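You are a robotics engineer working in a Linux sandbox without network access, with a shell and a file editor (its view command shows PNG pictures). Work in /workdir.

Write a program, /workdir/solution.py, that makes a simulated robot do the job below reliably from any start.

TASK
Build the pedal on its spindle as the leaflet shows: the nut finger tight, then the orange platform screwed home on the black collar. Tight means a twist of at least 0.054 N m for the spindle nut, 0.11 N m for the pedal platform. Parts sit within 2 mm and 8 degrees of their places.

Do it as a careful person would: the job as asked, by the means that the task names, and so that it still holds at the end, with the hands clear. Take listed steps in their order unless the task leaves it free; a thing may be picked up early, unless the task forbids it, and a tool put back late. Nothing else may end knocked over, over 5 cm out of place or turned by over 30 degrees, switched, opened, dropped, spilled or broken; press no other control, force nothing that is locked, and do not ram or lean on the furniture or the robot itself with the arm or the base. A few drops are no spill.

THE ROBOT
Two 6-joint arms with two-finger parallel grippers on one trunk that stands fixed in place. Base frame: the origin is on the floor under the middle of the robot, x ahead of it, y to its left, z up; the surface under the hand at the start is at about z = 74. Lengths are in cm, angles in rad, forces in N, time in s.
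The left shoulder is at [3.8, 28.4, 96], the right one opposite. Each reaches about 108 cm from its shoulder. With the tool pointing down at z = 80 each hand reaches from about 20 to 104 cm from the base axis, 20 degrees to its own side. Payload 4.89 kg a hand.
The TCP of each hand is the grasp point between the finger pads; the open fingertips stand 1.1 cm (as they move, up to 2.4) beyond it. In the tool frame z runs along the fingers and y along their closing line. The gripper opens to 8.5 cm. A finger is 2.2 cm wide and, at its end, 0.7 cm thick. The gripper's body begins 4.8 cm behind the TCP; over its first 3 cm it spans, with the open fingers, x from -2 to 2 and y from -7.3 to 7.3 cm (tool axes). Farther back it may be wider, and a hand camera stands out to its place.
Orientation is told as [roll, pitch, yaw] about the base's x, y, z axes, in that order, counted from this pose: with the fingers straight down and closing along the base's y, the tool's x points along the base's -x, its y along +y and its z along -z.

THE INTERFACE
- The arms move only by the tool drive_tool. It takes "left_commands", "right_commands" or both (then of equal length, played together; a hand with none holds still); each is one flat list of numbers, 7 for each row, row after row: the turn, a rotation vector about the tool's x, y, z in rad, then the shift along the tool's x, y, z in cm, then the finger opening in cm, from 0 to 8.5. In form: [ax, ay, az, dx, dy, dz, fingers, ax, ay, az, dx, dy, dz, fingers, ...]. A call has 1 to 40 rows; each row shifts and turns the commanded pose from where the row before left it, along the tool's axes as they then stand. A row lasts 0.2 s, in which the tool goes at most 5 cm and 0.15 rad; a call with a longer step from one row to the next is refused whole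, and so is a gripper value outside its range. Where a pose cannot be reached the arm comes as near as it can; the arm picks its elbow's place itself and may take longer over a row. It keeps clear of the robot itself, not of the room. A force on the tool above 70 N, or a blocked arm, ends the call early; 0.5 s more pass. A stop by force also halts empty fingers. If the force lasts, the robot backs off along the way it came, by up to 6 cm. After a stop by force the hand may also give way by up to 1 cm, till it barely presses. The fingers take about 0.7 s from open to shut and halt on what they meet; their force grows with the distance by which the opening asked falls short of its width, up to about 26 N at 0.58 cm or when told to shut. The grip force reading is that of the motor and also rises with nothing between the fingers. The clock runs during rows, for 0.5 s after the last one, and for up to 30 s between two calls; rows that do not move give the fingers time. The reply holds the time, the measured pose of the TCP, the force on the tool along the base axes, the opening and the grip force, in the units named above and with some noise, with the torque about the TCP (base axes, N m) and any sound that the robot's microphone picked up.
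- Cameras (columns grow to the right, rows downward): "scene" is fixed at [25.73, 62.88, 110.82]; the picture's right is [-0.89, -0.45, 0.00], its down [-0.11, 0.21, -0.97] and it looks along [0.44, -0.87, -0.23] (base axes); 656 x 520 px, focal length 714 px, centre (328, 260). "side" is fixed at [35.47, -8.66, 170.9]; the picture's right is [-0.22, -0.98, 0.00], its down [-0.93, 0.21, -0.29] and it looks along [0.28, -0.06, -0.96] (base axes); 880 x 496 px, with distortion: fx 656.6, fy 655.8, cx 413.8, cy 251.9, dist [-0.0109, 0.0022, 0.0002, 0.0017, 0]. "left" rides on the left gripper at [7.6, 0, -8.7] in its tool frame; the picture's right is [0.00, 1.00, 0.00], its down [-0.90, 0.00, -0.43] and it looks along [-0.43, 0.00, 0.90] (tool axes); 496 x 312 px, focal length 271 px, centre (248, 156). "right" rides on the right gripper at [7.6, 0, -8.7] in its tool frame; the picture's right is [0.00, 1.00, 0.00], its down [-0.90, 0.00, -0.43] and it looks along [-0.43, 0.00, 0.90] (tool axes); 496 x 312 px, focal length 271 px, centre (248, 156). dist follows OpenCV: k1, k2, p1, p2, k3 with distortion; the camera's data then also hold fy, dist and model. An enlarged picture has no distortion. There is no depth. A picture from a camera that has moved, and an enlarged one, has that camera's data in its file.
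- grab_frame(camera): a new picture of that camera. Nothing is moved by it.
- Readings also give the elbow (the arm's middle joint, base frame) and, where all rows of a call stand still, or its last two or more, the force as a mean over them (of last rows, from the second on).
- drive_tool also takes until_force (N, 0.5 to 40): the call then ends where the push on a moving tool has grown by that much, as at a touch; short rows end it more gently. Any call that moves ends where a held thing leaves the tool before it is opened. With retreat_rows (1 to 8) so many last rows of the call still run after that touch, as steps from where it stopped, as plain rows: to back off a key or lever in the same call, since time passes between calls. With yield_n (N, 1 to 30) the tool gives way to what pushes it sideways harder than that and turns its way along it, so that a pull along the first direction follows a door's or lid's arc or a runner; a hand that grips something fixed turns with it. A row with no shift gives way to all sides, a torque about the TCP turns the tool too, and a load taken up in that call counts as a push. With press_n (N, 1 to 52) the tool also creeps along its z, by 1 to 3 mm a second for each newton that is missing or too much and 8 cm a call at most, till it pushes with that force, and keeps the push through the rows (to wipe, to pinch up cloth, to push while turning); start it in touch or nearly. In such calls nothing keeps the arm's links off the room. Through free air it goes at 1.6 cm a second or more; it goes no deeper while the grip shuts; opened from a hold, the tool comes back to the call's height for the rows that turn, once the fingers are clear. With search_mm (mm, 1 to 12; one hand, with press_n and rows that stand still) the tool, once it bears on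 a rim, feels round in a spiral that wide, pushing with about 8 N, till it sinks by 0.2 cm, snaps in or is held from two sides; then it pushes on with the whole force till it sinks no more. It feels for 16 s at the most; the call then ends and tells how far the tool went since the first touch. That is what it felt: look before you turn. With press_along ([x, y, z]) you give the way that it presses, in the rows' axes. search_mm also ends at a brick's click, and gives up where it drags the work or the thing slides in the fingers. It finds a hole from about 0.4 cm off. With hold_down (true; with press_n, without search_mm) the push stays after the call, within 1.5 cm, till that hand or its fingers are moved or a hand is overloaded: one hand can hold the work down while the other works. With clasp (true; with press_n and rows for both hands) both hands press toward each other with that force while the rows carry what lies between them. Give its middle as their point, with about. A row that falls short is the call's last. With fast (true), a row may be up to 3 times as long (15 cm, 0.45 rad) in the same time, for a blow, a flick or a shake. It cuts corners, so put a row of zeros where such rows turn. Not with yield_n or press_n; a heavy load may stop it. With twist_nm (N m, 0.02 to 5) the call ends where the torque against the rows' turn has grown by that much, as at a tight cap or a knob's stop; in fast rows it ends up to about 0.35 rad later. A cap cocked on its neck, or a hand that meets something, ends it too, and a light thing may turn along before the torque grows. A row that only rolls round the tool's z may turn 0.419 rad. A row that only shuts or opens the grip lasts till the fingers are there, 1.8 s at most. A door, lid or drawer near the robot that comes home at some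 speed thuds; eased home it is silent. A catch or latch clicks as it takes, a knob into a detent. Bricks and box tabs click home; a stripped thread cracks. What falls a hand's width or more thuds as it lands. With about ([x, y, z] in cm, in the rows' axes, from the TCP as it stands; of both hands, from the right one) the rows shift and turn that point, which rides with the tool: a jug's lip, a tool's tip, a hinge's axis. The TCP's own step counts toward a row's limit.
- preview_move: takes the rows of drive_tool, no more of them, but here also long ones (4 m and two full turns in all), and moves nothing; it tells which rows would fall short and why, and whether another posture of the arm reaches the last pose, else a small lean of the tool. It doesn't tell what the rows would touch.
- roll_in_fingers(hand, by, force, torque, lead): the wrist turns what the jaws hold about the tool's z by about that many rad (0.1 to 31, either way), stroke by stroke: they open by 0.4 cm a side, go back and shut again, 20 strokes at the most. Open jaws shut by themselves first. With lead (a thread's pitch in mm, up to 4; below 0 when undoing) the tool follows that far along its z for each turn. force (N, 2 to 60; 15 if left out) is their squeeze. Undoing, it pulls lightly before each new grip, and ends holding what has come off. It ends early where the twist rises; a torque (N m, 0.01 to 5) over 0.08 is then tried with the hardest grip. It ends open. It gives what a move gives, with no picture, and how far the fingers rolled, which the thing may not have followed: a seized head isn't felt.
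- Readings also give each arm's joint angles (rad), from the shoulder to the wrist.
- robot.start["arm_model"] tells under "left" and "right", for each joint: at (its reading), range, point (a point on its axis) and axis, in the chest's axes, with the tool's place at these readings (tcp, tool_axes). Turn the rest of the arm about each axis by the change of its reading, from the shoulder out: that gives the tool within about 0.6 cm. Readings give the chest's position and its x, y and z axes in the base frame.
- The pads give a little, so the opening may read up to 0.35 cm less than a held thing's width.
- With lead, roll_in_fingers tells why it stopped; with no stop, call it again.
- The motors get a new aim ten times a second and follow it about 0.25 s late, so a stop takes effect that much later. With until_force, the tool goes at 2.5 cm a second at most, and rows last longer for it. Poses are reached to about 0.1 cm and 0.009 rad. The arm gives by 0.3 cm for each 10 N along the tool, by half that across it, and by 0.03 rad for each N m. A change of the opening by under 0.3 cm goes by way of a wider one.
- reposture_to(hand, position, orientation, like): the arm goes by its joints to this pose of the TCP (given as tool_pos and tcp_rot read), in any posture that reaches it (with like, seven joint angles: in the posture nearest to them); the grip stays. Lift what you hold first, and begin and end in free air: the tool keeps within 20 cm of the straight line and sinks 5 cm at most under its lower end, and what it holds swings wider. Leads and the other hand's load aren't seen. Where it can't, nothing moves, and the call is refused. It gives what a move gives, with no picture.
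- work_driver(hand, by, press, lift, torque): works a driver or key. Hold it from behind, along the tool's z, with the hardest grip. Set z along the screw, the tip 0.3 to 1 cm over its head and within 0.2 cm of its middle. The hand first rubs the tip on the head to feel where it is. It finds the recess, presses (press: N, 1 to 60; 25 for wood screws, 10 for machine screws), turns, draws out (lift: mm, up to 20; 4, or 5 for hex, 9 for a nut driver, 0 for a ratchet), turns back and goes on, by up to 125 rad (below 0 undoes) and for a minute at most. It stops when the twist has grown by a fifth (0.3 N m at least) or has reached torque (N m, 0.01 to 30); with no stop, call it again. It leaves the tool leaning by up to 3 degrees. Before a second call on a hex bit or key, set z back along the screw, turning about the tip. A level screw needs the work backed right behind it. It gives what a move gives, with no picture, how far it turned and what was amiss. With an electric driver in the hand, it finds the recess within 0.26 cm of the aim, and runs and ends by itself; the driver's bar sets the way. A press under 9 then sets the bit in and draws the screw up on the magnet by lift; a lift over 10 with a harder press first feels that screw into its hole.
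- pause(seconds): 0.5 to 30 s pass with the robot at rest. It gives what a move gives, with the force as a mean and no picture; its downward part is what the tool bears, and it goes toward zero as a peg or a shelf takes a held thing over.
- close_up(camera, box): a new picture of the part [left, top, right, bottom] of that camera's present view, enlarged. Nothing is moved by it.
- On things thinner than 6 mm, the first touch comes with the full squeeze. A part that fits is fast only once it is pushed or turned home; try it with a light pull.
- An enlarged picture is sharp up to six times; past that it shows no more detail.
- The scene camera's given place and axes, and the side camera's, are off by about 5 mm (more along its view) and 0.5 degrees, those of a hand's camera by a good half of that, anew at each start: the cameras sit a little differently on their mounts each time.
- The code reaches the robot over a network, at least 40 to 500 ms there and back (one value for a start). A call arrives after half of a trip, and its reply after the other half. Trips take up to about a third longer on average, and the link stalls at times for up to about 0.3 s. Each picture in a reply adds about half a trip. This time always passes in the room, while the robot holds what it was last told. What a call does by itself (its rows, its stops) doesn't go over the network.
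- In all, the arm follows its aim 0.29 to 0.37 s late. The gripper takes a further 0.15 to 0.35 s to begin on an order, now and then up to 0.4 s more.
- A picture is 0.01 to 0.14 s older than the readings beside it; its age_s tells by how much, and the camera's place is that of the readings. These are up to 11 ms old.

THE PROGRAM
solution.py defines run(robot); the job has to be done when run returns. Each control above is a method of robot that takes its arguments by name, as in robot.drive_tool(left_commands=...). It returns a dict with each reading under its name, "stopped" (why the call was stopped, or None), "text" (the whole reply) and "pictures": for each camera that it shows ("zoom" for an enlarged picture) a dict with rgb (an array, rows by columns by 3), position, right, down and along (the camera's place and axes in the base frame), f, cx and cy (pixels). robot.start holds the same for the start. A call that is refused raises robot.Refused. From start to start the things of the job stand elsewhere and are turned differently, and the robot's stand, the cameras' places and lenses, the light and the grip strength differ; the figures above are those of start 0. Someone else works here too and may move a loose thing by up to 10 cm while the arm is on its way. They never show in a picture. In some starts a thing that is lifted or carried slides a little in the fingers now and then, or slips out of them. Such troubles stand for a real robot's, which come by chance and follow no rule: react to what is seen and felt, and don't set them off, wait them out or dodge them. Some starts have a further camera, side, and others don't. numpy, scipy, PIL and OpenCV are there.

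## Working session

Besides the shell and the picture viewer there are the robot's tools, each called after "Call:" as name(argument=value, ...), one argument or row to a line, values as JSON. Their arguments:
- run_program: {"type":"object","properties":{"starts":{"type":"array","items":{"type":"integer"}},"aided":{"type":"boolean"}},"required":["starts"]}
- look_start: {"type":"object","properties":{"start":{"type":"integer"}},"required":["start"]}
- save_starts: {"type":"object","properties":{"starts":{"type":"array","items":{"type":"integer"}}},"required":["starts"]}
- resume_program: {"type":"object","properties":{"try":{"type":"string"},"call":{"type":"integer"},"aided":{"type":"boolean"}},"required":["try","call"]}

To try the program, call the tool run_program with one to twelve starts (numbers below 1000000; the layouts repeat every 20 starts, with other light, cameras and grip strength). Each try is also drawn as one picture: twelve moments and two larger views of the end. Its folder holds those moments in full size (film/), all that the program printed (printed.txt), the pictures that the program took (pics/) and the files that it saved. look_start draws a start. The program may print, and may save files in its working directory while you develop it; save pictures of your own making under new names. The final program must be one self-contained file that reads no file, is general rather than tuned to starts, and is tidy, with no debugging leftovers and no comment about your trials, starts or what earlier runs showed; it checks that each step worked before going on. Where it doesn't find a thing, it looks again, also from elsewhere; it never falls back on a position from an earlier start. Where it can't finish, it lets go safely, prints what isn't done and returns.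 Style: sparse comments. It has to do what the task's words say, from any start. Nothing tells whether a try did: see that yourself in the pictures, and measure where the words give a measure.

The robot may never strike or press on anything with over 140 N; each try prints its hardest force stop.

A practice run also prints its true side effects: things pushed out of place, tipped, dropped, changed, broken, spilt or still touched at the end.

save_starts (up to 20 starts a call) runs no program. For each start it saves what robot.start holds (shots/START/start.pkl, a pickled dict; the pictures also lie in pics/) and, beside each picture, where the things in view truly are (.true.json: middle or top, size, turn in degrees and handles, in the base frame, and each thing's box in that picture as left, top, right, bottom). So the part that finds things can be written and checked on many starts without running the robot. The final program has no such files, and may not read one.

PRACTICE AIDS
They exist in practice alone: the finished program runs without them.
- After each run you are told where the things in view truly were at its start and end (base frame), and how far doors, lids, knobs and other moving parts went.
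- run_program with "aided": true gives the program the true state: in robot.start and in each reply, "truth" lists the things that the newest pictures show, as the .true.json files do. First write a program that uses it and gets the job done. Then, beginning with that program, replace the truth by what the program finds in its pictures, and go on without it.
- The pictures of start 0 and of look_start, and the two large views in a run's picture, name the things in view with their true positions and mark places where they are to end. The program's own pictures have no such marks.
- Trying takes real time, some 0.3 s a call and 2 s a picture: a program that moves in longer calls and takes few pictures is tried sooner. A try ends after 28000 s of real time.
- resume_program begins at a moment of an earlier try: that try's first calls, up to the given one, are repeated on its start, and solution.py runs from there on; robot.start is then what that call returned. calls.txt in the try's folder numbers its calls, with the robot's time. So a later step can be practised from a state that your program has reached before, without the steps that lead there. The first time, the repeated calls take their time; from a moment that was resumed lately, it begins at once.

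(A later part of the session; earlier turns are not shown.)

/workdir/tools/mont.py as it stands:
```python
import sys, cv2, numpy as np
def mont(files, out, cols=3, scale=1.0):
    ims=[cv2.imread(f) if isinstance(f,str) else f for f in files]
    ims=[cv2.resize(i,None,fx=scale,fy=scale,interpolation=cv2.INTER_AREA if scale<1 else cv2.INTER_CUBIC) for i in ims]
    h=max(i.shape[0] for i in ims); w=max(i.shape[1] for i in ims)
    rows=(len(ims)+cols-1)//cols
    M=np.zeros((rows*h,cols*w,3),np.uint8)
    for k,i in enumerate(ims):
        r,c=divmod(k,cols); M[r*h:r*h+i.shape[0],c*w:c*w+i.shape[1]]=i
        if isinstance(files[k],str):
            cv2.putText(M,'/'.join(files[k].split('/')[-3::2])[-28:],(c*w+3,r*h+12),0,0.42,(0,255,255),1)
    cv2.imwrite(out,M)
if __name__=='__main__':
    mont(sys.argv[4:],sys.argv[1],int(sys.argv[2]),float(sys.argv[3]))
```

```bash
cd /workdir && ls runs | tail -15 && cat tools/tr.sh tools/drops.py tools/pics.py && python3 tools/drops.py 030 | cut -c1-260 | head -90
```

```text
029_start17
029_start2
029_start3
029_start5
029_start7
029_start8
030_start0
030_start12
030_start13
030_start16
030_start17
030_start2
030_start3
030_start5
030_start7
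#!/bin/sh
# usage: tr.sh run pattern [width]
f=/workdir/runs/$1/trace.txt; [ -f $f ] || f=/workdir/runs/$1/printed.txt
grep -E "$2" $f | sed -e 's/stopped in row \([0-9]*\) ([a-z]* hand): the force on the tool changed by as[a-z ]*/FSTOP\1 /' -e 's/\[View, View, View\]//' -e 's/\[[a-z, ]*platform\],* *//' -e 's/, /,/g' | cut -c1-${3:-230}
"""usage: drops.py prefix : one line for each drop"""
import sys,glob,re,os,numpy as np
for d in sorted(glob.glob(f'/workdir/runs/{sys.argv[1]}_start*'),key=lambda s:int(s.split('start')[1])):
    T=open(d+'/trace.txt').read(); S=np.array(eval(re.search(r'PLATES \[\((\[.*?\])',T).group(1)))-[0,0,.1]
    print('==',os.path.basename(d)); line=None
    for l in T.split('\n'):
        if 'DROP' in l:
            if line: print(line)
            line='  '+l.split('DROP ')[1].replace(' ','')+':'
        elif line is None: continue
        elif 'examine(' in l and '-> <' in l:
            m=re.search(r'-> <(\w+) (\[.*?\]) tilt(\d+)',l); line+=f" {m.group(1)[0]}{(np.array(eval(m.group(2)))-S).round(1).tolist()}t{m.group(3)}".replace(', ',',')
        elif 'examine(' in l: line+=' x'
        elif 'set_down(' in l and 'RAISED' not in l: line+=' SD'+('l' if 'True' in l else '')
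        elif 'RAISED' in l and 'injected' not in l and 'had to be moved' not in l and '.fetch' not in l: line+=' !'+l.split('RAISED ')[1][7:47]+'!'
        elif 'RESULT' in l:
            print(line[:int(sys.argv[2]) if len(sys.argv)>2 else 300],'=>',l.split()[2]); line=None
# usage: pics.py run out cols scale [tagfilter|a:b]
import sys; sys.path.insert(0,'/workdir/tools')
import pickle,cv2
from mont import mont
D=pickle.load(open(f'/workdir/runs/{sys.argv[1]}/log.pkl','rb'))['log']
sel=sys.argv[5] if len(sys.argv)>5 else ''
I=list(enumerate(D))
if ':' in sel: a,b=sel.split(':'); I=I[int(a or 0):int(b) if b else None]
elif sel: I=[(i,p) for i,p in I if any(w in p['tag'] for w in sel.split(','))]
ims=[]
for i,p in I:
    im=p['rgb'][:,:,::-1].copy()
    if im.shape[1]!=496: im=cv2.resize(im,None,fx=312/im.shape[0],fy=312/im.shape[0],interpolation=cv2.INTER_AREA)
    cv2.putText(im,f"{i} {p['cam']} {p['tag']} n{p['n']}",(3,16),0,.55,(0,255,255),1); ims.append(im)
mont(ims,sys.argv[2],int(sys.argv[3]),float(sys.argv[4]))
== 030_start0
  sealat[-5.5,16.6,17.2]: s[-9.6,18.9,-0.1]t31 SD s[-14.0,16.1,-0.6]t0 => ok
  collarat[-0.0,-0.0,15.7]: => ok
  bearingat[-2.2,13.0,17.1]: b[3.9,17.1,0.2]t0
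  bearingat[3.9,17.1,4.5]: b[3.9,17.1,0.2]t0 => ok
  sleeveat[-0.9,16.0,17.0]: s[-1.0,16.0,2.3]t0 => ok
  nutat[-4.4,-17.1,15.3]: n[-4.6,-17.1,0.3]t0 => ok
  platformat[-0.1,0.0,23.5]: => ok
== 030_start2
  sealat[-2.2,7.5,17.2]: s[-3.4,8.3,-0.6]t0 => ok
  collarat[2.0,6.8,17.0]: c[1.9,6.7,0.1]t0 => ok
  bearingat[-4.3,12.6,17.2]: b[-7.5,16.8,0.3]t0
  bearingat[-7.4,16.7,17.1]: b[-7.3,15.2,0.3]t0 => ok
  sleeveat[-0.4,7.9,17.1]: s[-0.7,10.7,1.1]t0 => ok
  nutat[-14.1,-13.6,3.7]: n[-14.1,-13.7,-0.4]t0 => ok
  platformat[2.8,-14.1,23.9]: p[3.5,-17.0,6.3]t0 => ok
== 030_start3
  sealat[-4.7,14.8,17.1]: s[-2.1,19.0,0.6]t18 SD s[-14.0,16.0,-0.6]t0 => ok
  collarat[2.4,8.4,17.2]: c[9.5,3.5,0.3]t90 SDl !stopped in row 28 (left hand): the held ! x c[-5.8,1.9,0.2]t115 SDl c[-14.3,3.3,0.2]t115 SD c[-14.3,1.9,0.1]t0 => ok
  bearingat[-4.2,12.2,17.1]: b[-3.7,12.8,0.2]t0
  bearingat[-3.7,12.8,15.4]: b[-1.8,18.9,0.2]t0 => ok
  sleeveat[-0.8,12.8,17.1]: s[1.1,18.0,0.5]t90 SDl s[-13.9,16.1,-0.3]t90 SD s[-14.0,14.8,0.3]t0 => ok
  nutat[-9.4,-10.7,17.1]: n[-11.4,-12.9,-0.5]t0 => ok
  platformat[2.6,-12.8,23.9]: p[-1.8,9.4,0.1]t90 !the platform has been moved! p[-1.8,9.4,0.1]t90 SDl p[-15.6,7.6,0.1]t90 SD p[-12.6,7.0,0.1]t90 !something is in the way of the fingers! !something is in the way of the fingers! p[-12.5,7.1,0.1]t90 !something is
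== 030_start5
  sealat[-0.2,-0.0,15.1]: => ok
  collarat[0.6,1.6,17.1]: c[1.4,4.8,0.9]t0 => ok
  bearingat[0.1,-0.0,15.9]: b[-1.1,2.9,0.3]t0 SD b[-14.1,3.9,-0.5]t0
  bearingat[-3.3,0.9,17.1]: b[-6.9,2.2,-0.5]t0 => ok
  sleeveat[-1.0,16.0,15.4]: s[-3.8,13.5,0.5]t90 SD s[-14.0,13.4,0.3]t0 => ok
  nutat[-14.9,-15.5,15.4]: n[-12.9,-15.4,-0.4]t0 => ok
== 030_start7
  sealat[-0.1,0.0,15.2]: => FAILED
  bearingat[-4.5,10.2,17.2]: b[-5.9,11.4,0.3]t0
  bearingat[-5.9,11.4,13.5]: b[-7.5,8.8,-0.5]t0 => ok
  sleeveat[-0.1,1.6,17.1]: s[-0.1,6.4,-0.3]t90 SD s[-14.0,7.6,0.3]t0 => ok
  nutat[-11.2,-10.0,17.1]: n[-11.3,-10.0,-0.4]t0 => ok
  platformat[2.7,-12.7,24.1]: p[-14.2,-8.1,0.1]t90 SD p[-11.4,-4.7,0.1]t90 SDl p[-14.0,-5.4,0.1]t90 SD p[-12.5,-6.5,0.1]t90 SDl p[-14.0,-5.5,0.1]t90 SD p[-12.3,-5.2,0.1]t90 SD p[-11.7,-6.7,0.1]t90 SD p[-14.4,-6.6,4.3]t0 => ok
== 030_start12
  sealat[0.1,-0.0,17.1]: s[-1.3,4.2,0.2]t0 SD s[-14.0,4.3,-0.6]t0 !the seal has been moved! s[-20.1,3.1,-0.6]t0 => ok
  collarat[0.5,1.7,17.1]: c[1.3,4.3,0.9]t0 SD !stopped in row 23 (left hand): the held ! c[-10.6,4.5,0.1]t0 => ok
  bearingat[-2.0,18.8,13.6]: b[-0.7,20.2,0.2]t0
  bearingat[-0.7,20.3,14.6]: b[-1.3,19.7,0.2]t0 => ok
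  sleeveat[-0.1,0.0,17.1]: s[6.8,4.6,-0.3]t90 SD !stopped in row 25 (left hand): the held ! s[-10.5,-5.0,-0.3]t90 SD s[-14.0,-6.2,0.3]t0 => ok
  nutat[-4.6,-5.3,17.1]: n[-7.3,-8.0,-0.5]t0 => ok
  platformat[-0.0,0.0,23.5]: p[-2.8,-11.0,0.9]t90 => FAILED
== 030_start13
  sealat[-3.6,11.0,17.2]: s[-7.0,5.4,-0.6]t0 => ok
  collarat[0.9,3.2,17.1]: x x c[2.5,9.4,0.3]t114 SDl c[-13.9,8.6,0.3]t90 SD c[-14.0,8.6,0.1]t0 => ok
  bearingat[-0.8,1.7,17.2]: b[-0.2,19.0,0.3]t0
  bearingat[-0.0,4.0,17.1]: b[-2.3,7.2,-0.5]t0 => ok
  sleeveat[-0.9,16.1,17.3]: s[1.6,13.1,0.5]t90 SD s[-14.0,14.4,0.3]t0 => ok
  nutat[-3.9,-16.9,17.1]: n[-4.4,-18.9,0.4]t0 => ok
  platformat[3.4,-17.0,24.0]: p[3.5,-17.0,6.3]t0 => ok
== 030_start16
  sealat[-6.2,18.5,13.3]: s[-6.0,18.5,1.4]t0 => ok
  collarat[-0.1,-0.1,17.3]: c[-1.2,11.2,1.1]t90 SDl c[-13.9,11.5,0.3]t90 SD c[-14.1,11.5,0.1]t0 => ok
  bearingat[-4.5,10.2,17.1]: b[3.0,17.7,0.2]t0
  bearingat[1.3,8.8,17.1]: b[2.1,11.5,0.2]t0 => ok
  sleeveat[-0.1,5.9,17.2]: s[1.0,8.4,-0.3]t90 SD s[-13.9,8.3,0.3]t0 => ok
  nutat[-3.2,-3.9,17.3]: n[-5.7,-6.7,-0.5]t0 => ok
== 030_start17
  sealat[-5.9,18.4,15.0]: s[-7.3,22.3,-0.2]t28 SD s[-14.0,16.0,-0.6]t0 => ok
  collarat[2.9,10.2,17.2]: x c[-4.9,26.0,0.2]t115 SD c[-14.0,15.4,0.1]t0 => ok
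  bearingat[-3.0,7.5,17.1]: b[-3.6,9.3,-0.6]t0
  bearingat[-3.6,9.1,15.3]: b[-5.6,8.7,-0.6]t0 => ok
  sleeveat[-0.4,6.5,17.2]: s[-14.6,9.5,-0.3]t90 SD s[-14.1,8.3,0.3]t0 => ok
  nutat[-14.1,-14.5,11.5]: n[-13.7,-14.8,-0.5]t0 => ok
```

```bash
cd /workdir && ls runs/030_start7 && head -60 runs/030_start7/trace.txt | cut -c1-260; cat tools/ld.py
```

```text
calls.txt
film
film.png
log.pkl
pics
printed.txt
solution.py
trace.txt
n30 t39  calibrate([left, right], [View, View, View, View, View, View, View ..12], [Plate, Plate, Plate]) -> True cpu3
n39 t53  detect([platform], [View, View, View]) -> [<platform [67.64, -23.98, 81.05] tilt0 yaw0 m0.46 e21.3>] cpu6
n48 t67  r.examine(<platform [67.64, -23.98, 81.05] tilt0 yaw0 m0.46 e21.3>, [platform]) -> <platform [67.64, -23.95, 81.05] tilt0 yaw0 m0.49 e22.8> | at [65.14, -20.88, 96.76] d[-0.02, -0.02, 0.01] F[-0.1, 0.9, -0.1] Tz0.01 gap8.52/0.0 pic19 TRUE platform [67
n49 t74 survey() -> None cpu15
n58 t84  detect([seal, collar, bearing, sleeve, nut], [View, View, View]) -> [<bearing [58.19, 6.53, 76.25] tilt0 yaw0 m0.79 e9.0>, <collar [67.98, 6.53, 76.9] tilt0 yaw0 m0.58 e8.2>, <seal [58.17, 11.53, 76.2] tilt0 yaw0 m0.61 e7.5>, <bearing [68.11, 10.38, 7
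n67 t100  l.examine(<seal [58.17, 11.53, 76.2] tilt0 yaw0 m0.61 e7.5>, [seal, collar, bearing, sleeve, nut]) -> <seal [58.2, 11.54, 76.2] tilt0 yaw0 m0.61 e6.9> | at [55.72, 14.64, 91.94] d[0.02, -0.01, 0.04] F[-0.7, -0.1, 0.8] Tz0.01 gap8.53/0.0 pic25 TRUE se
n67 t100  l.pick(<seal [58.2, 11.54, 76.2] tilt0 yaw0 m0.61 e6.9>, G([58.2, 11.54, 77.95] yp(-0.00,0.00) w1.78 op2.78))
n76 t118    l.grip(1.780) -> 1.800 | at [58.17, 11.52, 77.9] d[-0.03, -0.02, 0.07] F[0.1, 0.4, 0.4] Tz0.02 gap1.8/34.0
n76 t118   l.take(<seal [58.2, 11.54, 76.2] tilt0 yaw0 m0.61 e6.9>, G([58.2, 11.54, 77.95] yp(-0.00,0.00) w1.78 op2.78)) -> None | at [58.17, 11.52, 77.9] d[-0.03, -0.02, 0.07] F[0.1, 0.4, 0.4] Tz0.02 gap1.8/34.0 load[-0.03, 0.0, 1.7] bot[-5.98, 18.49, 1.2]
n77 t120  pick -> None | at [58.2, 11.56, 80.11] d[0.0, 0.01, 0.05] F[0.6, -0.3, -0.7] Tz-0.03 gap1.8/34.0 pic26
n77 t120 l.fetch(seal, [seal, collar, bearing, sleeve, nut]) -> None | at [58.2, 11.56, 80.11] d[0.0, 0.01, 0.05] F[0.6, -0.3, -0.7] Tz-0.03 gap1.8/34.0 cpu8
      DROP seal at [-0.1, 0.0, 15.2]
n80 t127 recover(left) -> None
n84 t133 l.inspect(seal, 5.550) -> None | at [54.06, -12.56, 92.05] d[0.04, -0.01, 0.07] F[0.1, 0.6, 0.0] Tz-0.04 gap8.52/0.0 pic28
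n93 t143  detect([seal, collar, bearing, sleeve, nut], [View, View, View]) -> [<collar [68.17, 6.67, 75.7] tilt180 yaw180 m0.35 e0.8>] cpu13
n102 t164  detect([seal, collar, bearing, sleeve, nut], [View, View, View]) -> [<bearing [58.42, 7.65, 75.44] tilt90 yaw68 m0.77 e0.7>] cpu9
n111 t183  detect([seal, collar, bearing, sleeve, nut], [View, View, View]) -> [<collar [61.81, -17.6, 75.37] tilt52 yaw-90 m0.53 e1.1>] cpu8
n120 t200  detect([seal, collar, bearing, sleeve, nut], [View, View, View]) -> [<bearing [58.19, 6.55, 76.25] tilt0 yaw0 m0.73 e7.8>, <collar [68.0, 6.56, 76.9] tilt0 yaw0 m0.54 e6.5>, <bearing [68.12, 10.39, 75.05] tilt0 yaw0 m0.62 e6.0>, <sleeve [63.15, 9.04
n129 t214  detect([seal, collar, bearing, sleeve, nut], [View, View, View]) -> [<bearing [62.01, -24.84, 75.05] tilt0 yaw0 m0.46 e3.7>] cpu3
n138 t228  detect([seal, collar, bearing, sleeve, nut], [View, View, View]) -> [<collar [67.98, 6.54, 76.9] tilt0 yaw0 m0.53 e7.5>, <sleeve [63.18, 9.04, 77.1] tilt0 yaw0 m0.74 e4.6>]
n149 t240  detect([seal, collar, bearing, sleeve, nut], [View, View, View]) -> []
n158 t251  detect([seal, collar, bearing, sleeve, nut], [View, View, View]) -> [<collar [37.29, -2.98, 75.08] tilt90 yaw15 m0.47 e1.4>, <collar [38.13, -0.41, 75.08] tilt90 yaw9 m0.32 e0.7>, <collar [35.97, 0.73, 75.08] tilt90 yaw180 m0.45 e0.7>] cpu4
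n167 t265  detect([seal, collar, bearing, sleeve, nut], [View, View, View]) -> [<bearing [58.19, 6.53, 76.25] tilt0 yaw0 m0.65 e4.6>, <collar [35.61, 10.73, 75.08] tilt90 yaw-167 m0.53 e1.2>] cpu5
n167 l.fetch(seal, [seal, collar, bearing, sleeve, nut]) RAISED GiveUp no seal is to be found where the fingers can take it
RESULT seal FAILED no seal is to be found where the fingers can take it
n168 t271 recover(left) -> None
n177 t281  detect([collar, bearing, sleeve, nut], [View, View, View]) -> [<bearing [58.19, 6.53, 76.25] tilt0 yaw0 m0.77 e8.7>, <collar [67.98, 6.54, 76.9] tilt0 yaw0 m0.57 e8.1>, <bearing [68.1, 10.39, 75.05] tilt0 yaw0 m0.66 e6.4>, <sleeve [63.16, 9.04, 77.1
n186 t295  l.examine(<collar [67.98, 6.54, 76.9] tilt0 yaw0 m0.57 e8.1>, [collar, bearing, sleeve, nut]) -> <collar [67.99, 6.54, 76.9] tilt0 yaw0 m0.52 e6.7> | at [65.48, 9.68, 92.62] d[-0.01, 0.01, 0.02] F[0.4, -0.4, 0.9] Tz-0.03 gap8.52/0.1 pic61 TRUE colla
n186 t295  l.pick(<collar [67.99, 6.54, 76.9] tilt0 yaw0 m0.52 e6.7>, G([67.99, 6.54, 78.55] yp(-0.00,0.00) w2.16 op3.16))
n195 t313    l.grip(2.160) -> 2.200 | at [67.99, 6.52, 78.43] d[0.0, -0.02, 0.0] F[-0.5, -0.5, -0.1] Tz0.0 gap2.2/30.5
n195 t313   l.take(<collar [67.99, 6.54, 76.9] tilt0 yaw0 m0.52 e6.7>, G([67.99, 6.54, 78.55] yp(-0.00,0.00) w2.16 op3.16)) -> None | at [67.99, 6.52, 78.43] d[0.0, -0.02, 0.0] F[-0.5, -0.5, -0.1] Tz0.0 gap2.2/30.5 load[0.0, 0.0, 1.53] bot[3.81, 13.49, 1.2]
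n196 t315  pick -> None | at [68.01, 6.64, 80.56] d[0.02, 0.07, -0.05] F[-1.0, 0.2, 0.0] Tz0.02 gap2.2/30.7 pic62
n196 t315 l.fetch(collar, [collar, bearing, sleeve, nut]) -> None | at [68.01, 6.64, 80.56] d[0.02, 0.07, -0.05] F[-1.0, 0.2, 0.0] Tz0.02 gap2.2/30.7 cpu7
n199 t332  l.search(3) -> stopped in row 2 (left hand): it sank and bears again, or is held from | at [64.17, -6.97, 83.24] d[0.0, 0.0, 0.0] F[0.0, -0.8, 1.3] Tz0.01 gap2.2/30.7 load[0.0, 0.0, 1.53] bot[0.01, 0.01, 6.01]
n199 t332 l.slide_on(7.300) -> None | at [64.17, -6.97, 83.24] d[0.0, 0.0, 0.0] F[0.0, -0.8, 1.3] Tz0.01 gap2.2/30.7
n204 t340 l.inspect(collar, 5.950) -> <collar [64.22, -6.94, 81.66] tilt1 yaw0 m0.52 e5.8> | at [53.94, -1.4, 92.95] d[-0.04, 0.01, 0.01] F[0.0, -0.3, 0.1] Tz-0.01 gap8.51/0.1 pic64 TRUE collar [64.2, -7.0, 81.7] y-90 t0
RESULT collar ok
n213 t349  detect([bearing, sleeve, nut], [View, View, View]) -> [<bearing [58.2, 6.54, 76.25] tilt0 yaw0 m0.78 e8.9>, <bearing [68.12, 10.4, 75.05] tilt0 yaw0 m0.66 e6.4>, <sleeve [63.18, 9.05, 77.1] tilt0 yaw0 m0.67 e4.3>] cpu5
n222 t363  l.examine(<bearing [58.2, 6.54, 76.25] tilt0 yaw0 m0.78 e8.9>, [bearing, sleeve, nut]) -> <bearing [58.18, 6.54, 76.25] tilt0 yaw0 m0.76 e7.8> | at [55.72, 9.6, 91.97] d[0.0, -0.05, 0.02] F[-0.9, 0.2, 0.6] Tz0.0 gap8.51/0.0 pic70 TRUE bearing [58.2,
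n222 t363  l.pick(<bearing [58.18, 6.54, 76.25] tilt0 yaw0 m0.76 e7.8>, G([58.18, 6.54, 78.48] yp(-0.00,0.00) w1.29 op2.29))
n231 t381    l.grip(1.290) -> 1.280 | at [58.18, 6.53, 78.33] d[0.0, -0.01, -0.03] F[-0.5, -0.2, 0.2] Tz0.01 gap1.28/33.8
n231 t381   l.take(<bearing [58.18, 6.54, 76.25] tilt0 yaw0 m0.76 e7.8>, G([58.18, 6.54, 78.48] yp(-0.00,0.00) w1.29 op2.29)) -> None | at [58.18, 6.53, 78.33] d[0.0, -0.01, -0.03] F[-0.5, -0.2, 0.2] Tz0.01 gap1.28/33.8 load[-0.0, 0.0, 2.08] bot[-6.0, 13.51, 1
n232 t383  pick -> None | at [58.14, 6.52, 80.54] d[-0.03, -0.01, -0.01] F[-0.2, 0.5, 0.3] Tz-0.05 gap1.28/33.5 pic71
n232 t383 l.fetch(bearing, [bearing, sleeve, nut]) -> None | at [58.14, 6.52, 80.54] d[-0.03, -0.01, -0.01] F[-0.2, 0.5, 0.3] Tz-0.05 gap1.28/33.5 cpu6
      DROP bearing at [-4.5, 10.2, 17.2]
n235 t389 recover(left) -> None
n244 t399  detect([bearing, sleeve, nut], [View, View, View]) -> [<bearing [58.26, 4.45, 75.05] tilt0 yaw0 m0.77 e8.0>, <bearing [68.1, 10.39, 75.05] tilt0 yaw0 m0.65 e5.6>, <sleeve [63.15, 9.04, 77.1] tilt0 yaw0 m0.67 e4.6>]
n253 t410  l.examine(<bearing [58.26, 4.45, 75.05] tilt0 yaw0 m0.77 e8.0>, [bearing, sleeve, nut]) -> <bearing [58.26, 4.45, 75.05] tilt0 yaw0 m0.75 e7.6> | at [55.77, 7.55, 90.9] d[-0.01, -0.02, -0.03] F[-0.5, 0.8, 0.0] Tz-0.01 gap8.52/0.0 pic77 TRUE bearing 
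n253 t410  l.pick(<bearing [58.26, 4.45, 75.05] tilt0 yaw0 m0.75 e7.6>, G([58.26, 4.45, 77.28] yp(-1.35,0.00) w1.29 op2.29))
n262 t427    l.grip(1.290) -> 1.290 | at [58.26, 4.44, 77.23] d[-0.0, -0.01, 0.07] F[-0.5, 0.4, 3.2] Tz-0.01 gap1.29/27.4
n262 t427   l.take(<bearing [58.26, 4.45, 75.05] tilt0 yaw0 m0.75 e7.6>, G([58.26, 4.45, 77.28] yp(-1.35,0.00) w1.29 op2.29)) -> None | at [58.26, 4.44, 77.23] d[-0.0, -0.01, 0.07] F[-0.5, 0.4, 3.2] Tz-0.01 gap1.29/27.4 load[0.01, 0.0, 2.18] bot[-5.92, 11.43, 
n263 t429  pick -> None | at [58.3, 4.44, 79.36] d[0.03, -0.01, 0.0] F[-1.0, -0.4, 0.6] Tz0.04 gap1.29/28.0 pic78
n263 t429 l.fetch(bearing, [bearing, sleeve, nut]) -> None | at [58.3, 4.44, 79.36] d[0.03, -0.01, 0.0] F[-1.0, -0.4, 0.6] Tz0.04 gap1.29/28.0 cpu4
      DROP bearing at [-5.9, 11.4, 13.5]
n266 t433 recover(left) -> None
n275 t443  detect([bearing, sleeve, nut], [View, View, View]) -> [<bearing [56.69, 1.77, 74.25] tilt0 yaw0 m0.75 e7.6>, <bearing [68.09, 10.38, 75.05] tilt0 yaw0 m0.63 e5.5>, <sleeve [63.14, 9.03, 77.1] tilt0 yaw0 m0.65 e4.4>]
n284 t454  l.examine(<bearing [56.69, 1.77, 74.25] tilt0 yaw0 m0.75 e7.6>, [bearing, sleeve, nut]) -> <bearing [56.7, 1.78, 74.25] tilt0 yaw0 m0.74 e7.5> | at [54.27, 4.95, 90.91] d[0.05, 0.04, -0.03] F[-0.1, -0.3, 1.0] Tz-0.01 gap8.53/0.0 pic84 TRUE bearing [
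n284 t454  l.pick(<bearing [56.7, 1.78, 74.25] tilt0 yaw0 m0.74 e7.5>, G([56.7, 1.78, 76.48] yp(-1.53,0.00) w1.29 op2.29))
n293 t472    l.grip(1.290) -> 1.280 | at [56.71, 1.78, 76.42] d[0.01, -0.0, 0.06] F[0.3, 0.5, 2.2] Tz-0.01 gap1.28/33.1
n293 t472   l.take(<bearing [56.7, 1.78, 74.25] tilt0 yaw0 m0.74 e7.5>, G([56.7, 1.78, 76.48] yp(-1.53,0.00) w1.29 op2.29)) -> None | at [56.71, 1.78, 76.42] d[0.01, -0.0, 0.06] F[0.3, 0.5, 2.2] Tz-0.01 gap1.28/33.1 load[0.0, 0.0, 2.17] bot[-7.47, 8.76, -0.8]
import sys,pickle; sys.path.insert(0,'/workdir')
import numpy as np, cv2
import prog
from prog import *
def load(run):
    return pickle.load(open(f'/workdir/runs/{run}/log.pkl','rb'))
def mkview(p,mount=None):
    a=Arm(None,p['cam'],p['read'])
    if mount is not None: a.mount=mount
    v=View(a,p); v.tag=p['tag']; v.truth=p['truth']; v.side=p['cam']; v.n=p.get('n'); return v
def bench_of(D):
    st=D['state']
    plates=[Plate(*p) for p in st['plates']]
    views=[view_of(D,i) for i,p in enumerate(D['log']) if p['tag']=='survey']
    return Bench(plates,views)
def view_of(D,i):
    p=D['log'][i]; a=Arm(None,p['cam'],p['read']); a.mount,a.grey=D['state']['cams'][p['cam']]
    v=View(a,p); v.tag=p['tag']; v.truth=p['truth']; v.side=p['cam']; v.n=p.get('n'); v.zoom=p['f']/271; return v
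def draw(v,parts,col=(0,255,255)):
    im=v.rgb[:,:,::-1].astype(np.uint8).copy()
    for part in parts:
        pts,_=part.kind.outline((v.origin-part.middle)@part.axes)
        for x,y in v.project(part.middle+pts@part.axes.T): cv2.circle(im,(int(round(x)),int(round(y))),1,col,-1)
    return im
```

```bash
cd /workdir && python3 tools/pics.py 030_start7 view/a.png 2 1.5 27:29 && ls view | head
```

```text
a.png
b.png
c.png
cal0.npy
```

View /workdir/view/a.png

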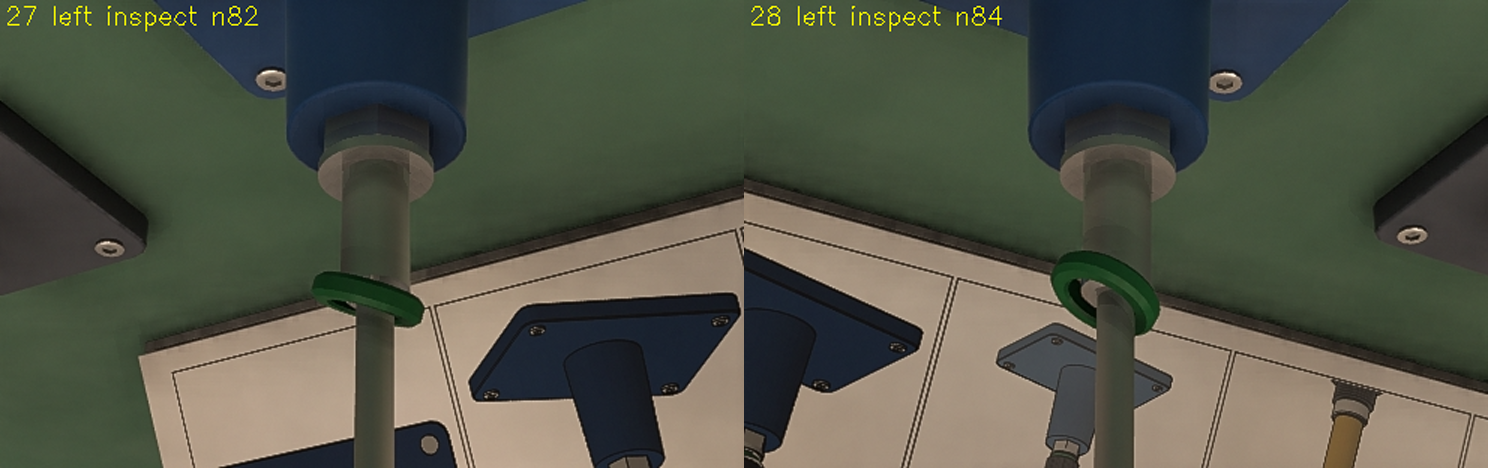

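```bash
cd /workdir && for d in runs/*; do f=$d/trace.txt; [ -f $f ] || continue; grep -E "STOP.*held|slipped out" $f | grep -v injected | cut -c1-170 | sed "s|^|$(basename $d) |"; done | grep -v "RAISED Mishap stopped" | head -40; grep -l "left the tool\|held thing" runs/*/calls.txt | head -30
```

```text
019_start18       STOP drive_tool stopped in row 2 (left hand): it sank and bears again, or is held from two sides; the commanded pose is now the measured one
019_start18       STOP drive_tool stopped in row 2 (left hand): it sank and bears again, or is held from two sides; the commanded pose is now the measured one
019_start18       STOP drive_tool stopped in row 2 (left hand): it sank and bears again, or is held from two sides; the commanded pose is now the measured one
019_start18       STOP drive_tool stopped in row 2 (left hand): it sank and bears again, or is held from two sides; the commanded pose is now the measured one
019_start18       STOP drive_tool stopped in row 2 (left hand): it sank and bears again, or is held from two sides; the commanded pose is now the measured one
019_start18       STOP drive_tool stopped in row 2 (left hand): it sank and bears again, or is held from two sides; the commanded pose is now the measured one
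019_start18       STOP drive_tool stopped in row 2 (left hand): it sank and bears again, or is held from two sides; the commanded pose is now the measured one
019_start18       STOP drive_tool stopped in row 2 (left hand): it sank and bears again, or is held from two sides; the commanded pose is now the measured one
019_start18       STOP drive_tool stopped in row 2 (left hand): it sank and bears again, or is held from two sides; the commanded pose is now the measured one
019_start18       STOP drive_tool stopped in row 2 (left hand): it sank and bears again, or is held from two sides; the commanded pose is now the measured one
019_start18       STOP drive_tool stopped in row 2 (left hand): it sank and bears again, or is held from two sides; the commanded pose is now the measured one
019_start18       STOP drive_tool stopped in row 2 (left hand): it sank and bears again, or is held from two sides; the commanded pose is now the measured one
019_start18       STOP drive_tool stopped in row 1 (left hand): the held thing left the tool; the commanded pose is now the measured one
019_start18       STOP drive_tool stopped in row 2 (left hand): it sank and bears again, or is held from two sides; the commanded pose is now the measured one
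019_start18       STOP drive_tool stopped in row 2 (left hand): it sank and bears again, or is held from two sides; the commanded pose is now the measured one
019_start18       STOP drive_tool stopped in row 2 (left hand): it sank and bears again, or is held from two sides; the commanded pose is now the measured one
019_start18       STOP drive_tool stopped in row 2 (left hand): it sank and bears again, or is held from two sides; the commanded pose is now the measured one
019_start18       STOP drive_tool stopped in row 2 (left hand): it sank and bears again, or is held from two sides; the commanded pose is now the measured one
019_start18       STOP drive_tool stopped in row 2 (left hand): it sank and bears again, or is held from two sides; the commanded pose is now the measured one
020_start6       STOP drive_tool stopped in row 19 (left hand): the held thing left the tool; the commanded pose is now the measured one
023_start4       STOP drive_tool stopped in row 13 (right hand): the held thing left the tool; the commanded pose is now the measured one
025_start0       STOP drive_tool stopped in row 10 (right hand): the held thing left the tool; the commanded pose is now the measured one
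025_start1       STOP drive_tool stopped in row 6 (left hand): the held thing left the tool; the commanded pose is now the measured one
029_start12       STOP drive_tool stopped in row 10 (left hand): the held thing left the tool; the commanded pose is now the measured one
029_start8       STOP drive_tool stopped in row 17 (left hand): the held thing left the tool; the commanded pose is now the measured one
030_start12       STOP drive_tool stopped in row 23 (left hand): the held thing left the tool; the commanded pose is now the measured one
030_start12       STOP drive_tool stopped in row 8 (left hand): the held thing left the tool; the commanded pose is now the measured one
030_start12       STOP drive_tool stopped in row 25 (left hand): the held thing left the tool; the commanded pose is now the measured one
030_start3       STOP drive_tool stopped in row 28 (left hand): the held thing left the tool; the commanded pose is now the measured one
030_start3       STOP drive_tool stopped in row 17 (left hand): the held thing left the tool; the commanded pose is now the measured one
```

```bash
cd /workdir && sh tools/tr.sh 030_start12 'set_down|pick\(|take\(|STOP|SOUND|DROP|RESULT' 250 | head -60; head -5 runs/030_start12/calls.txt | cut -c1-400
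```

```text
n67 t95  l.pick(<seal [68.2,21.49,76.22] tilt0 yaw0 m0.63 e7.2>,G([68.2,21.49,77.98] yp(-0.00,0.00) w1.78 op2.78))
n76 t113   l.take(<seal [68.2,21.49,76.22] tilt0 yaw0 m0.63 e7.2>,G([68.2,21.49,77.98] yp(-0.00,0.00) w1.78 op2.78)) -> None | at [68.24,21.53,77.89] d[0.04,0.04,0.03] F[0.4,0.1,0.2] Tz-0.01 gap1.81/20.6 load[0.03,0.0,1.67] bot[-5.97,18.54,1.2]
      DROP seal at [0.1,-0.0,17.1]
n103 t154  l.pick(<seal [72.9,7.22,75.02] tilt0 yaw0 m0.61 e6.9>,G([72.87,7.26,77.5] yp(-0.80,-0.40) w1.78 op2.78))
n112 t173   l.take(<seal [72.9,7.22,75.02] tilt0 yaw0 m0.61 e6.9>,G([72.87,7.26,77.5] yp(-0.80,-0.40) w1.78 op2.78)) -> None | at [72.83,7.28,77.46] d[-0.04,0.02,0.05] F[-0.9,-0.1,0.2] Tz0.01 gap1.81/21.0 load[0.85,0.0,2.28] bot[-1.29,4.22,0.0]
n113 t175  l.set_down(False)
n118 t187  set_down -> None | at [58.79,7.25,79.83] d[0.03,-0.01,-0.04] F[0.1,0.5,0.3] Tz0.01 gap2.7/0.0
n137 t212  l.pick(<seal [60.2,7.27,74.22] tilt0 yaw0 m0.64 e7.3>,G([60.2,7.27,76.46] yp(-0.00,0.00) w1.78 op2.78))
n139  l.pick(<seal [60.2,7.27,74.22] tilt0 yaw0 m0.64 e7.3>,G([60.2,7.27,76.46] yp(-0.00,0.00) w1.78 op2.78)) RAISED Mishap the seal has been moved
n158 t244  l.pick(<seal [54.1,6.12,74.22] tilt0 yaw0 m0.63 e7.2>,G([54.1,6.12,76.46] yp(-0.00,0.00) w1.78 op2.78))
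n167 t260   l.take(<seal [54.1,6.12,74.22] tilt0 yaw0 m0.63 e7.2>,G([54.1,6.12,76.46] yp(-0.00,0.00) w1.78 op2.78)) -> None | at [54.12,6.06,76.42] d[0.02,-0.06,0.08] F[-0.5,-0.2,3.0] Tz0.03 gap1.73/19.6 load[0.02,0.0,2.2] bot[-20.07,3.07,-0.8]
RESULT seal ok
n194 t305  l.pick(<collar [77.99,16.52,76.92] tilt0 yaw0 m0.52 e6.7>,G([77.99,16.52,78.57] yp(-0.00,0.00) w2.16 op3.16))
n203 t322   l.take(<collar [77.99,16.52,76.92] tilt0 yaw0 m0.52 e6.7>,G([77.99,16.52,78.57] yp(-0.00,0.00) w2.16 op3.16)) -> None | at [77.96,16.5,78.44] d[-0.03,-0.02,-0.01] F[0.6,-0.8,1.1] Tz0.02 gap2.2/19.5 load[-0.03,0.0,1.52] bot[3.81,13.51,1.2]
      DROP collar at [0.5,1.7,17.1]
n230 t367  l.pick(<collar [75.44,7.31,75.72] tilt0 yaw0 m0.54 e7.2>,G([75.46,7.82,77.46] yp(-1.60,-0.27) w2.16 op3.16))
n239 t390   l.take(<collar [75.44,7.31,75.72] tilt0 yaw0 m0.54 e7.2>,G([75.46,7.82,77.46] yp(-1.60,-0.27) w2.16 op3.16)) -> None | at [75.43,7.81,77.35] d[-0.03,-0.01,0.01] F[0.4,0.2,0.0] Tz0.0 gap2.18/19.4 load[-0.05,0.0,1.7] bot[1.25,4.32,-0.0]
n240 t392  l.set_down(False)
      STOP drive_tool stopped in row 23 (left hand): the held thing left the tool; the commanded pose is now the measured one
n242  l.set_down(False) RAISED Mishap stopped in row 23 (left hand): the held thing left the tool; the commanded pose is now the measured one
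n261 t424  l.pick(<collar [63.56,7.45,74.92] tilt0 yaw0 m0.59 e8.4>,G([63.56,7.45,76.57] yp(-0.00,0.00) w2.16 op3.16))
n270 t442   l.take(<collar [63.56,7.45,74.92] tilt0 yaw0 m0.59 e8.4>,G([63.56,7.45,76.57] yp(-0.00,0.00) w2.16 op3.16)) -> None | at [63.58,7.43,76.51] d[0.02,-0.02,0.06] F[0.0,-0.3,-0.4] Tz-0.02 gap2.2/19.4 load[0.02,0.0,1.59] bot[-10.62,4.44,-0.8]
RESULT collar ok
n297 t493  l.pick(<bearing [72.11,21.77,75.07] tilt0 yaw0 m0.76 e7.9>,G([72.11,21.77,77.3] yp(-0.72,0.00) w1.29 op2.29))
n306 t509   l.take(<bearing [72.11,21.77,75.07] tilt0 yaw0 m0.76 e7.9>,G([72.11,21.77,77.3] yp(-0.72,0.00) w1.29 op2.29)) -> None | at [72.11,21.77,77.23] d[-0.0,0.0,0.05] F[-1.2,0.5,0.2] Tz-0.01 gap1.28/20.4 load[-0.01,0.0,2.16] bot[-2.05,18.79,0.0]
      DROP bearing at [-2.0,18.8,13.6]
n328 t538  l.pick(<bearing [73.47,23.18,75.07] tilt0 yaw0 m0.77 e8.0>,G([73.47,23.18,77.3] yp(0.63,-0.00) w1.29 op2.29))
n337 t555   l.take(<bearing [73.47,23.18,75.07] tilt0 yaw0 m0.77 e8.0>,G([73.47,23.18,77.3] yp(0.63,-0.00) w1.29 op2.29)) -> None | at [73.46,23.17,77.29] d[-0.01,-0.01,0.11] F[0.7,-0.8,-0.1] Tz0.0 gap1.32/17.0 load[-0.02,0.0,2.22] bot[-0.71,20.19,0.
      STOP drive_tool stopped in row 8 (left hand): the held thing left the tool; the commanded pose is now the measured one
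      DROP bearing at [-0.7,20.3,14.6]
n359 t583  l.pick(<bearing [72.83,22.67,75.07] tilt0 yaw0 m0.76 e7.8>,G([72.83,22.67,77.3] yp(-0.72,0.00) w1.29 op2.29))
n368 t601   l.take(<bearing [72.83,22.67,75.07] tilt0 yaw0 m0.76 e7.8>,G([72.83,22.67,77.3] yp(-0.72,0.00) w1.29 op2.29)) -> None | at [72.85,22.69,77.24] d[0.02,0.02,0.06] F[0.0,0.0,-0.1] Tz-0.01 gap1.3/21.1 load[0.01,0.0,2.17] bot[-1.32,19.7,0.0]
RESULT bearing ok
n395 t647  l.pick(<sleeve [73.2,19.0,77.12] tilt0 yaw0 m0.63 e3.7>,G([73.2,19.0,79.13] yp(-0.00,0.00) w1.01 op2.01))
n404 t663   l.take(<sleeve [73.2,19.0,77.12] tilt0 yaw0 m0.63 e3.7>,G([73.2,19.0,79.13] yp(-0.00,0.00) w1.01 op2.01)) -> None | at [73.22,19.04,79.0] d[0.02,0.04,-0.01] F[-0.1,-0.2,0.2] Tz-0.04 gap1.03/20.6 load[0.01,0.0,1.88] bot[-0.97,16.05,1.2]
      DROP sleeve at [-0.1,0.0,17.1]
n431 t696  l.pick(<sleeve [80.93,7.54,74.53] tilt90 yaw145 m0.64 e3.9>,G([79.32,8.68,76.39] yp(2.53,0.92) w1.01 op1.61))
n438 t711   l.take(<sleeve [80.93,7.54,74.53] tilt90 yaw145 m0.64 e3.9>,G([79.32,8.68,76.39] yp(2.53,0.92) w1.01 op1.61)) -> None | at [79.3,8.66,76.35] d[-0.02,-0.02,0.08] F[0.6,0.2,2.5] Tz-0.01 gap1.0/19.2 load[-0.26,0.0,2.68] bot[7.64,3.89,-0.3]
n439 t713  l.set_down(False)
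      STOP drive_tool stopped in row 25 (left hand): the held thing left the tool; the commanded pose is now the measured one
n441  l.set_down(False) RAISED Mishap stopped in row 25 (left hand): the held thing left the tool; the commanded pose is now the measured one
n461 t738  l.pick(<sleeve [63.67,-2.0,74.53] tilt90 yaw69 m0.63 e3.8>,G([63.21,-3.17,76.69] yp(1.20,-0.53) w1.01 op2.01))
n470 t756   l.take(<sleeve [63.67,-2.0,74.53] tilt90 yaw69 m0.63 e3.8>,G([63.21,-3.17,76.69] yp(1.20,-0.53) w1.01 op2.01)) -> None | at [63.18,-3.24,76.66] d[-0.03,-0.07,0.09] F[-0.1,-0.7,0.4] Tz0.01 gap1.0/19.1 load[-0.08,0.0,2.51] bot[-10.91,-6.01,
n471 t758  l.set_down(False)
n476 t772  set_down -> None | at [62.5,1.47,78.17] d[-0.01,0.04,-0.0] F[0.5,0.6,-0.6] Tz-0.02 gap1.96/0.1
n495 t792  l.pick(<sleeve [60.14,-3.18,75.12] tilt0 yaw0 m0.66 e4.0>,G([60.14,-3.18,77.13] yp(-0.00,0.00) w1.01 op2.01))
n504 t809   l.take(<sleeve [60.14,-3.18,75.12] tilt0 yaw0 m0.66 e4.0>,G([60.14,-3.18,77.13] yp(-0.00,0.00) w1.01 op2.01)) -> None | at [60.18,-3.19,77.04] d[0.04,-0.01,0.03] F[0.4,-0.3,-0.8] Tz0.05 gap1.06/20.2 load[0.04,0.0,1.92] bot[-14.04,-6.18,-0
RESULT sleeve ok
n531 t856  l.pick(<bearing [76.33,21.54,75.07] tilt0 yaw0 m0.78 e8.1>,G([76.33,21.54,77.3] yp(-0.00,0.00) w1.29 op2.29))
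n540 t873   l.take(<bearing [76.33,21.54,75.07] tilt0 yaw0 m0.78 e8.1>,G([76.33,21.54,77.3] yp(-0.00,0.00) w1.29 op2.29)) -> None | at [76.35,21.46,77.21] d[0.02,-0.08,0.03] F[0.2,0.1,2.4] Tz-0.02 gap1.26/18.5 load[0.02,0.0,2.14] bot[2.16,18.47,0.0]
RESULT bearing ok
n569 t920  r.pick(<nut [72.7,-12.85,75.17] tilt0 yaw40 m0.59 e3.0>,G([72.44,-12.9,77.47] yp(0.18,-0.27) w0.99 op1.99))
n578 t938   r.take(<nut [72.7,-12.85,75.17] tilt0 yaw40 m0.59 e3.0>,G([72.44,-12.9,77.47] yp(0.18,-0.27) w0.99 op1.99)) -> None | at [72.45,-12.91,77.43] d[0.01,-0.01,0.08] F[-0.1,-0.2,2.1] Tz0.02 gap0.99/19.5 load[0.34,0.0,2.24] bot[-1.47,-15.85,0.0
n579 t940  r.set_down(False)
n584 t951  set_down -> None | at [58.99,-12.9,80.22] d[-0.0,0.02,-0.02] F[0.5,1.0,-1.1] Tz-0.04 gap1.91/0.0
n603 t972  r.pick(<nut [60.16,-12.9,74.37] tilt0 yaw30 m0.60 e3.0>,G([60.16,-12.9,76.58] yp(-0.01,0.00) w0.99 op1.99))
n612 t989   r.take(<nut [60.16,-12.9,74.37] tilt0 yaw30 m0.60 e3.0>,G([60.16,-12.9,76.58] yp(-0.01,0.00) w0.99 op1.99)) -> None | at [60.19,-12.91,76.43] d[0.03,-0.01,-0.03] F[-0.5,-0.2,-0.4] Tz0.02 gap0.98/19.3 load[0.03,0.0,2.06] bot[-14.01,-15.9,-
      DROP nut at [-4.6,-5.3,17.1]
n634 t1018  r.pick(<nut [66.92,-5.02,74.37] tilt0 yaw30 m0.60 e3.1>,G([66.92,-5.02,76.58] yp(-0.00,0.00) w0.99 op1.99))
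n643 t1035   r.take(<nut [66.92,-5.02,74.37] tilt0 yaw30 m0.60 e3.1>,G([66.92,-5.02,76.58] yp(-0.00,0.00) w0.99 op1.99)) -> None | at [66.9,-5.01,76.53] d[-0.02,0.01,0.07] F[-0.4,-0.1,0.0] Tz0.01 gap1.04/19.4 load[-0.02,0.0,2.16] bot[-7.25,-8.0,-0.8]
1 0.1 s grab_frame
2 0.3 s grab_frame
3 1.4 s drive_tool
4 2.4 s drive_tool
5 4.1 s drive_tool
```

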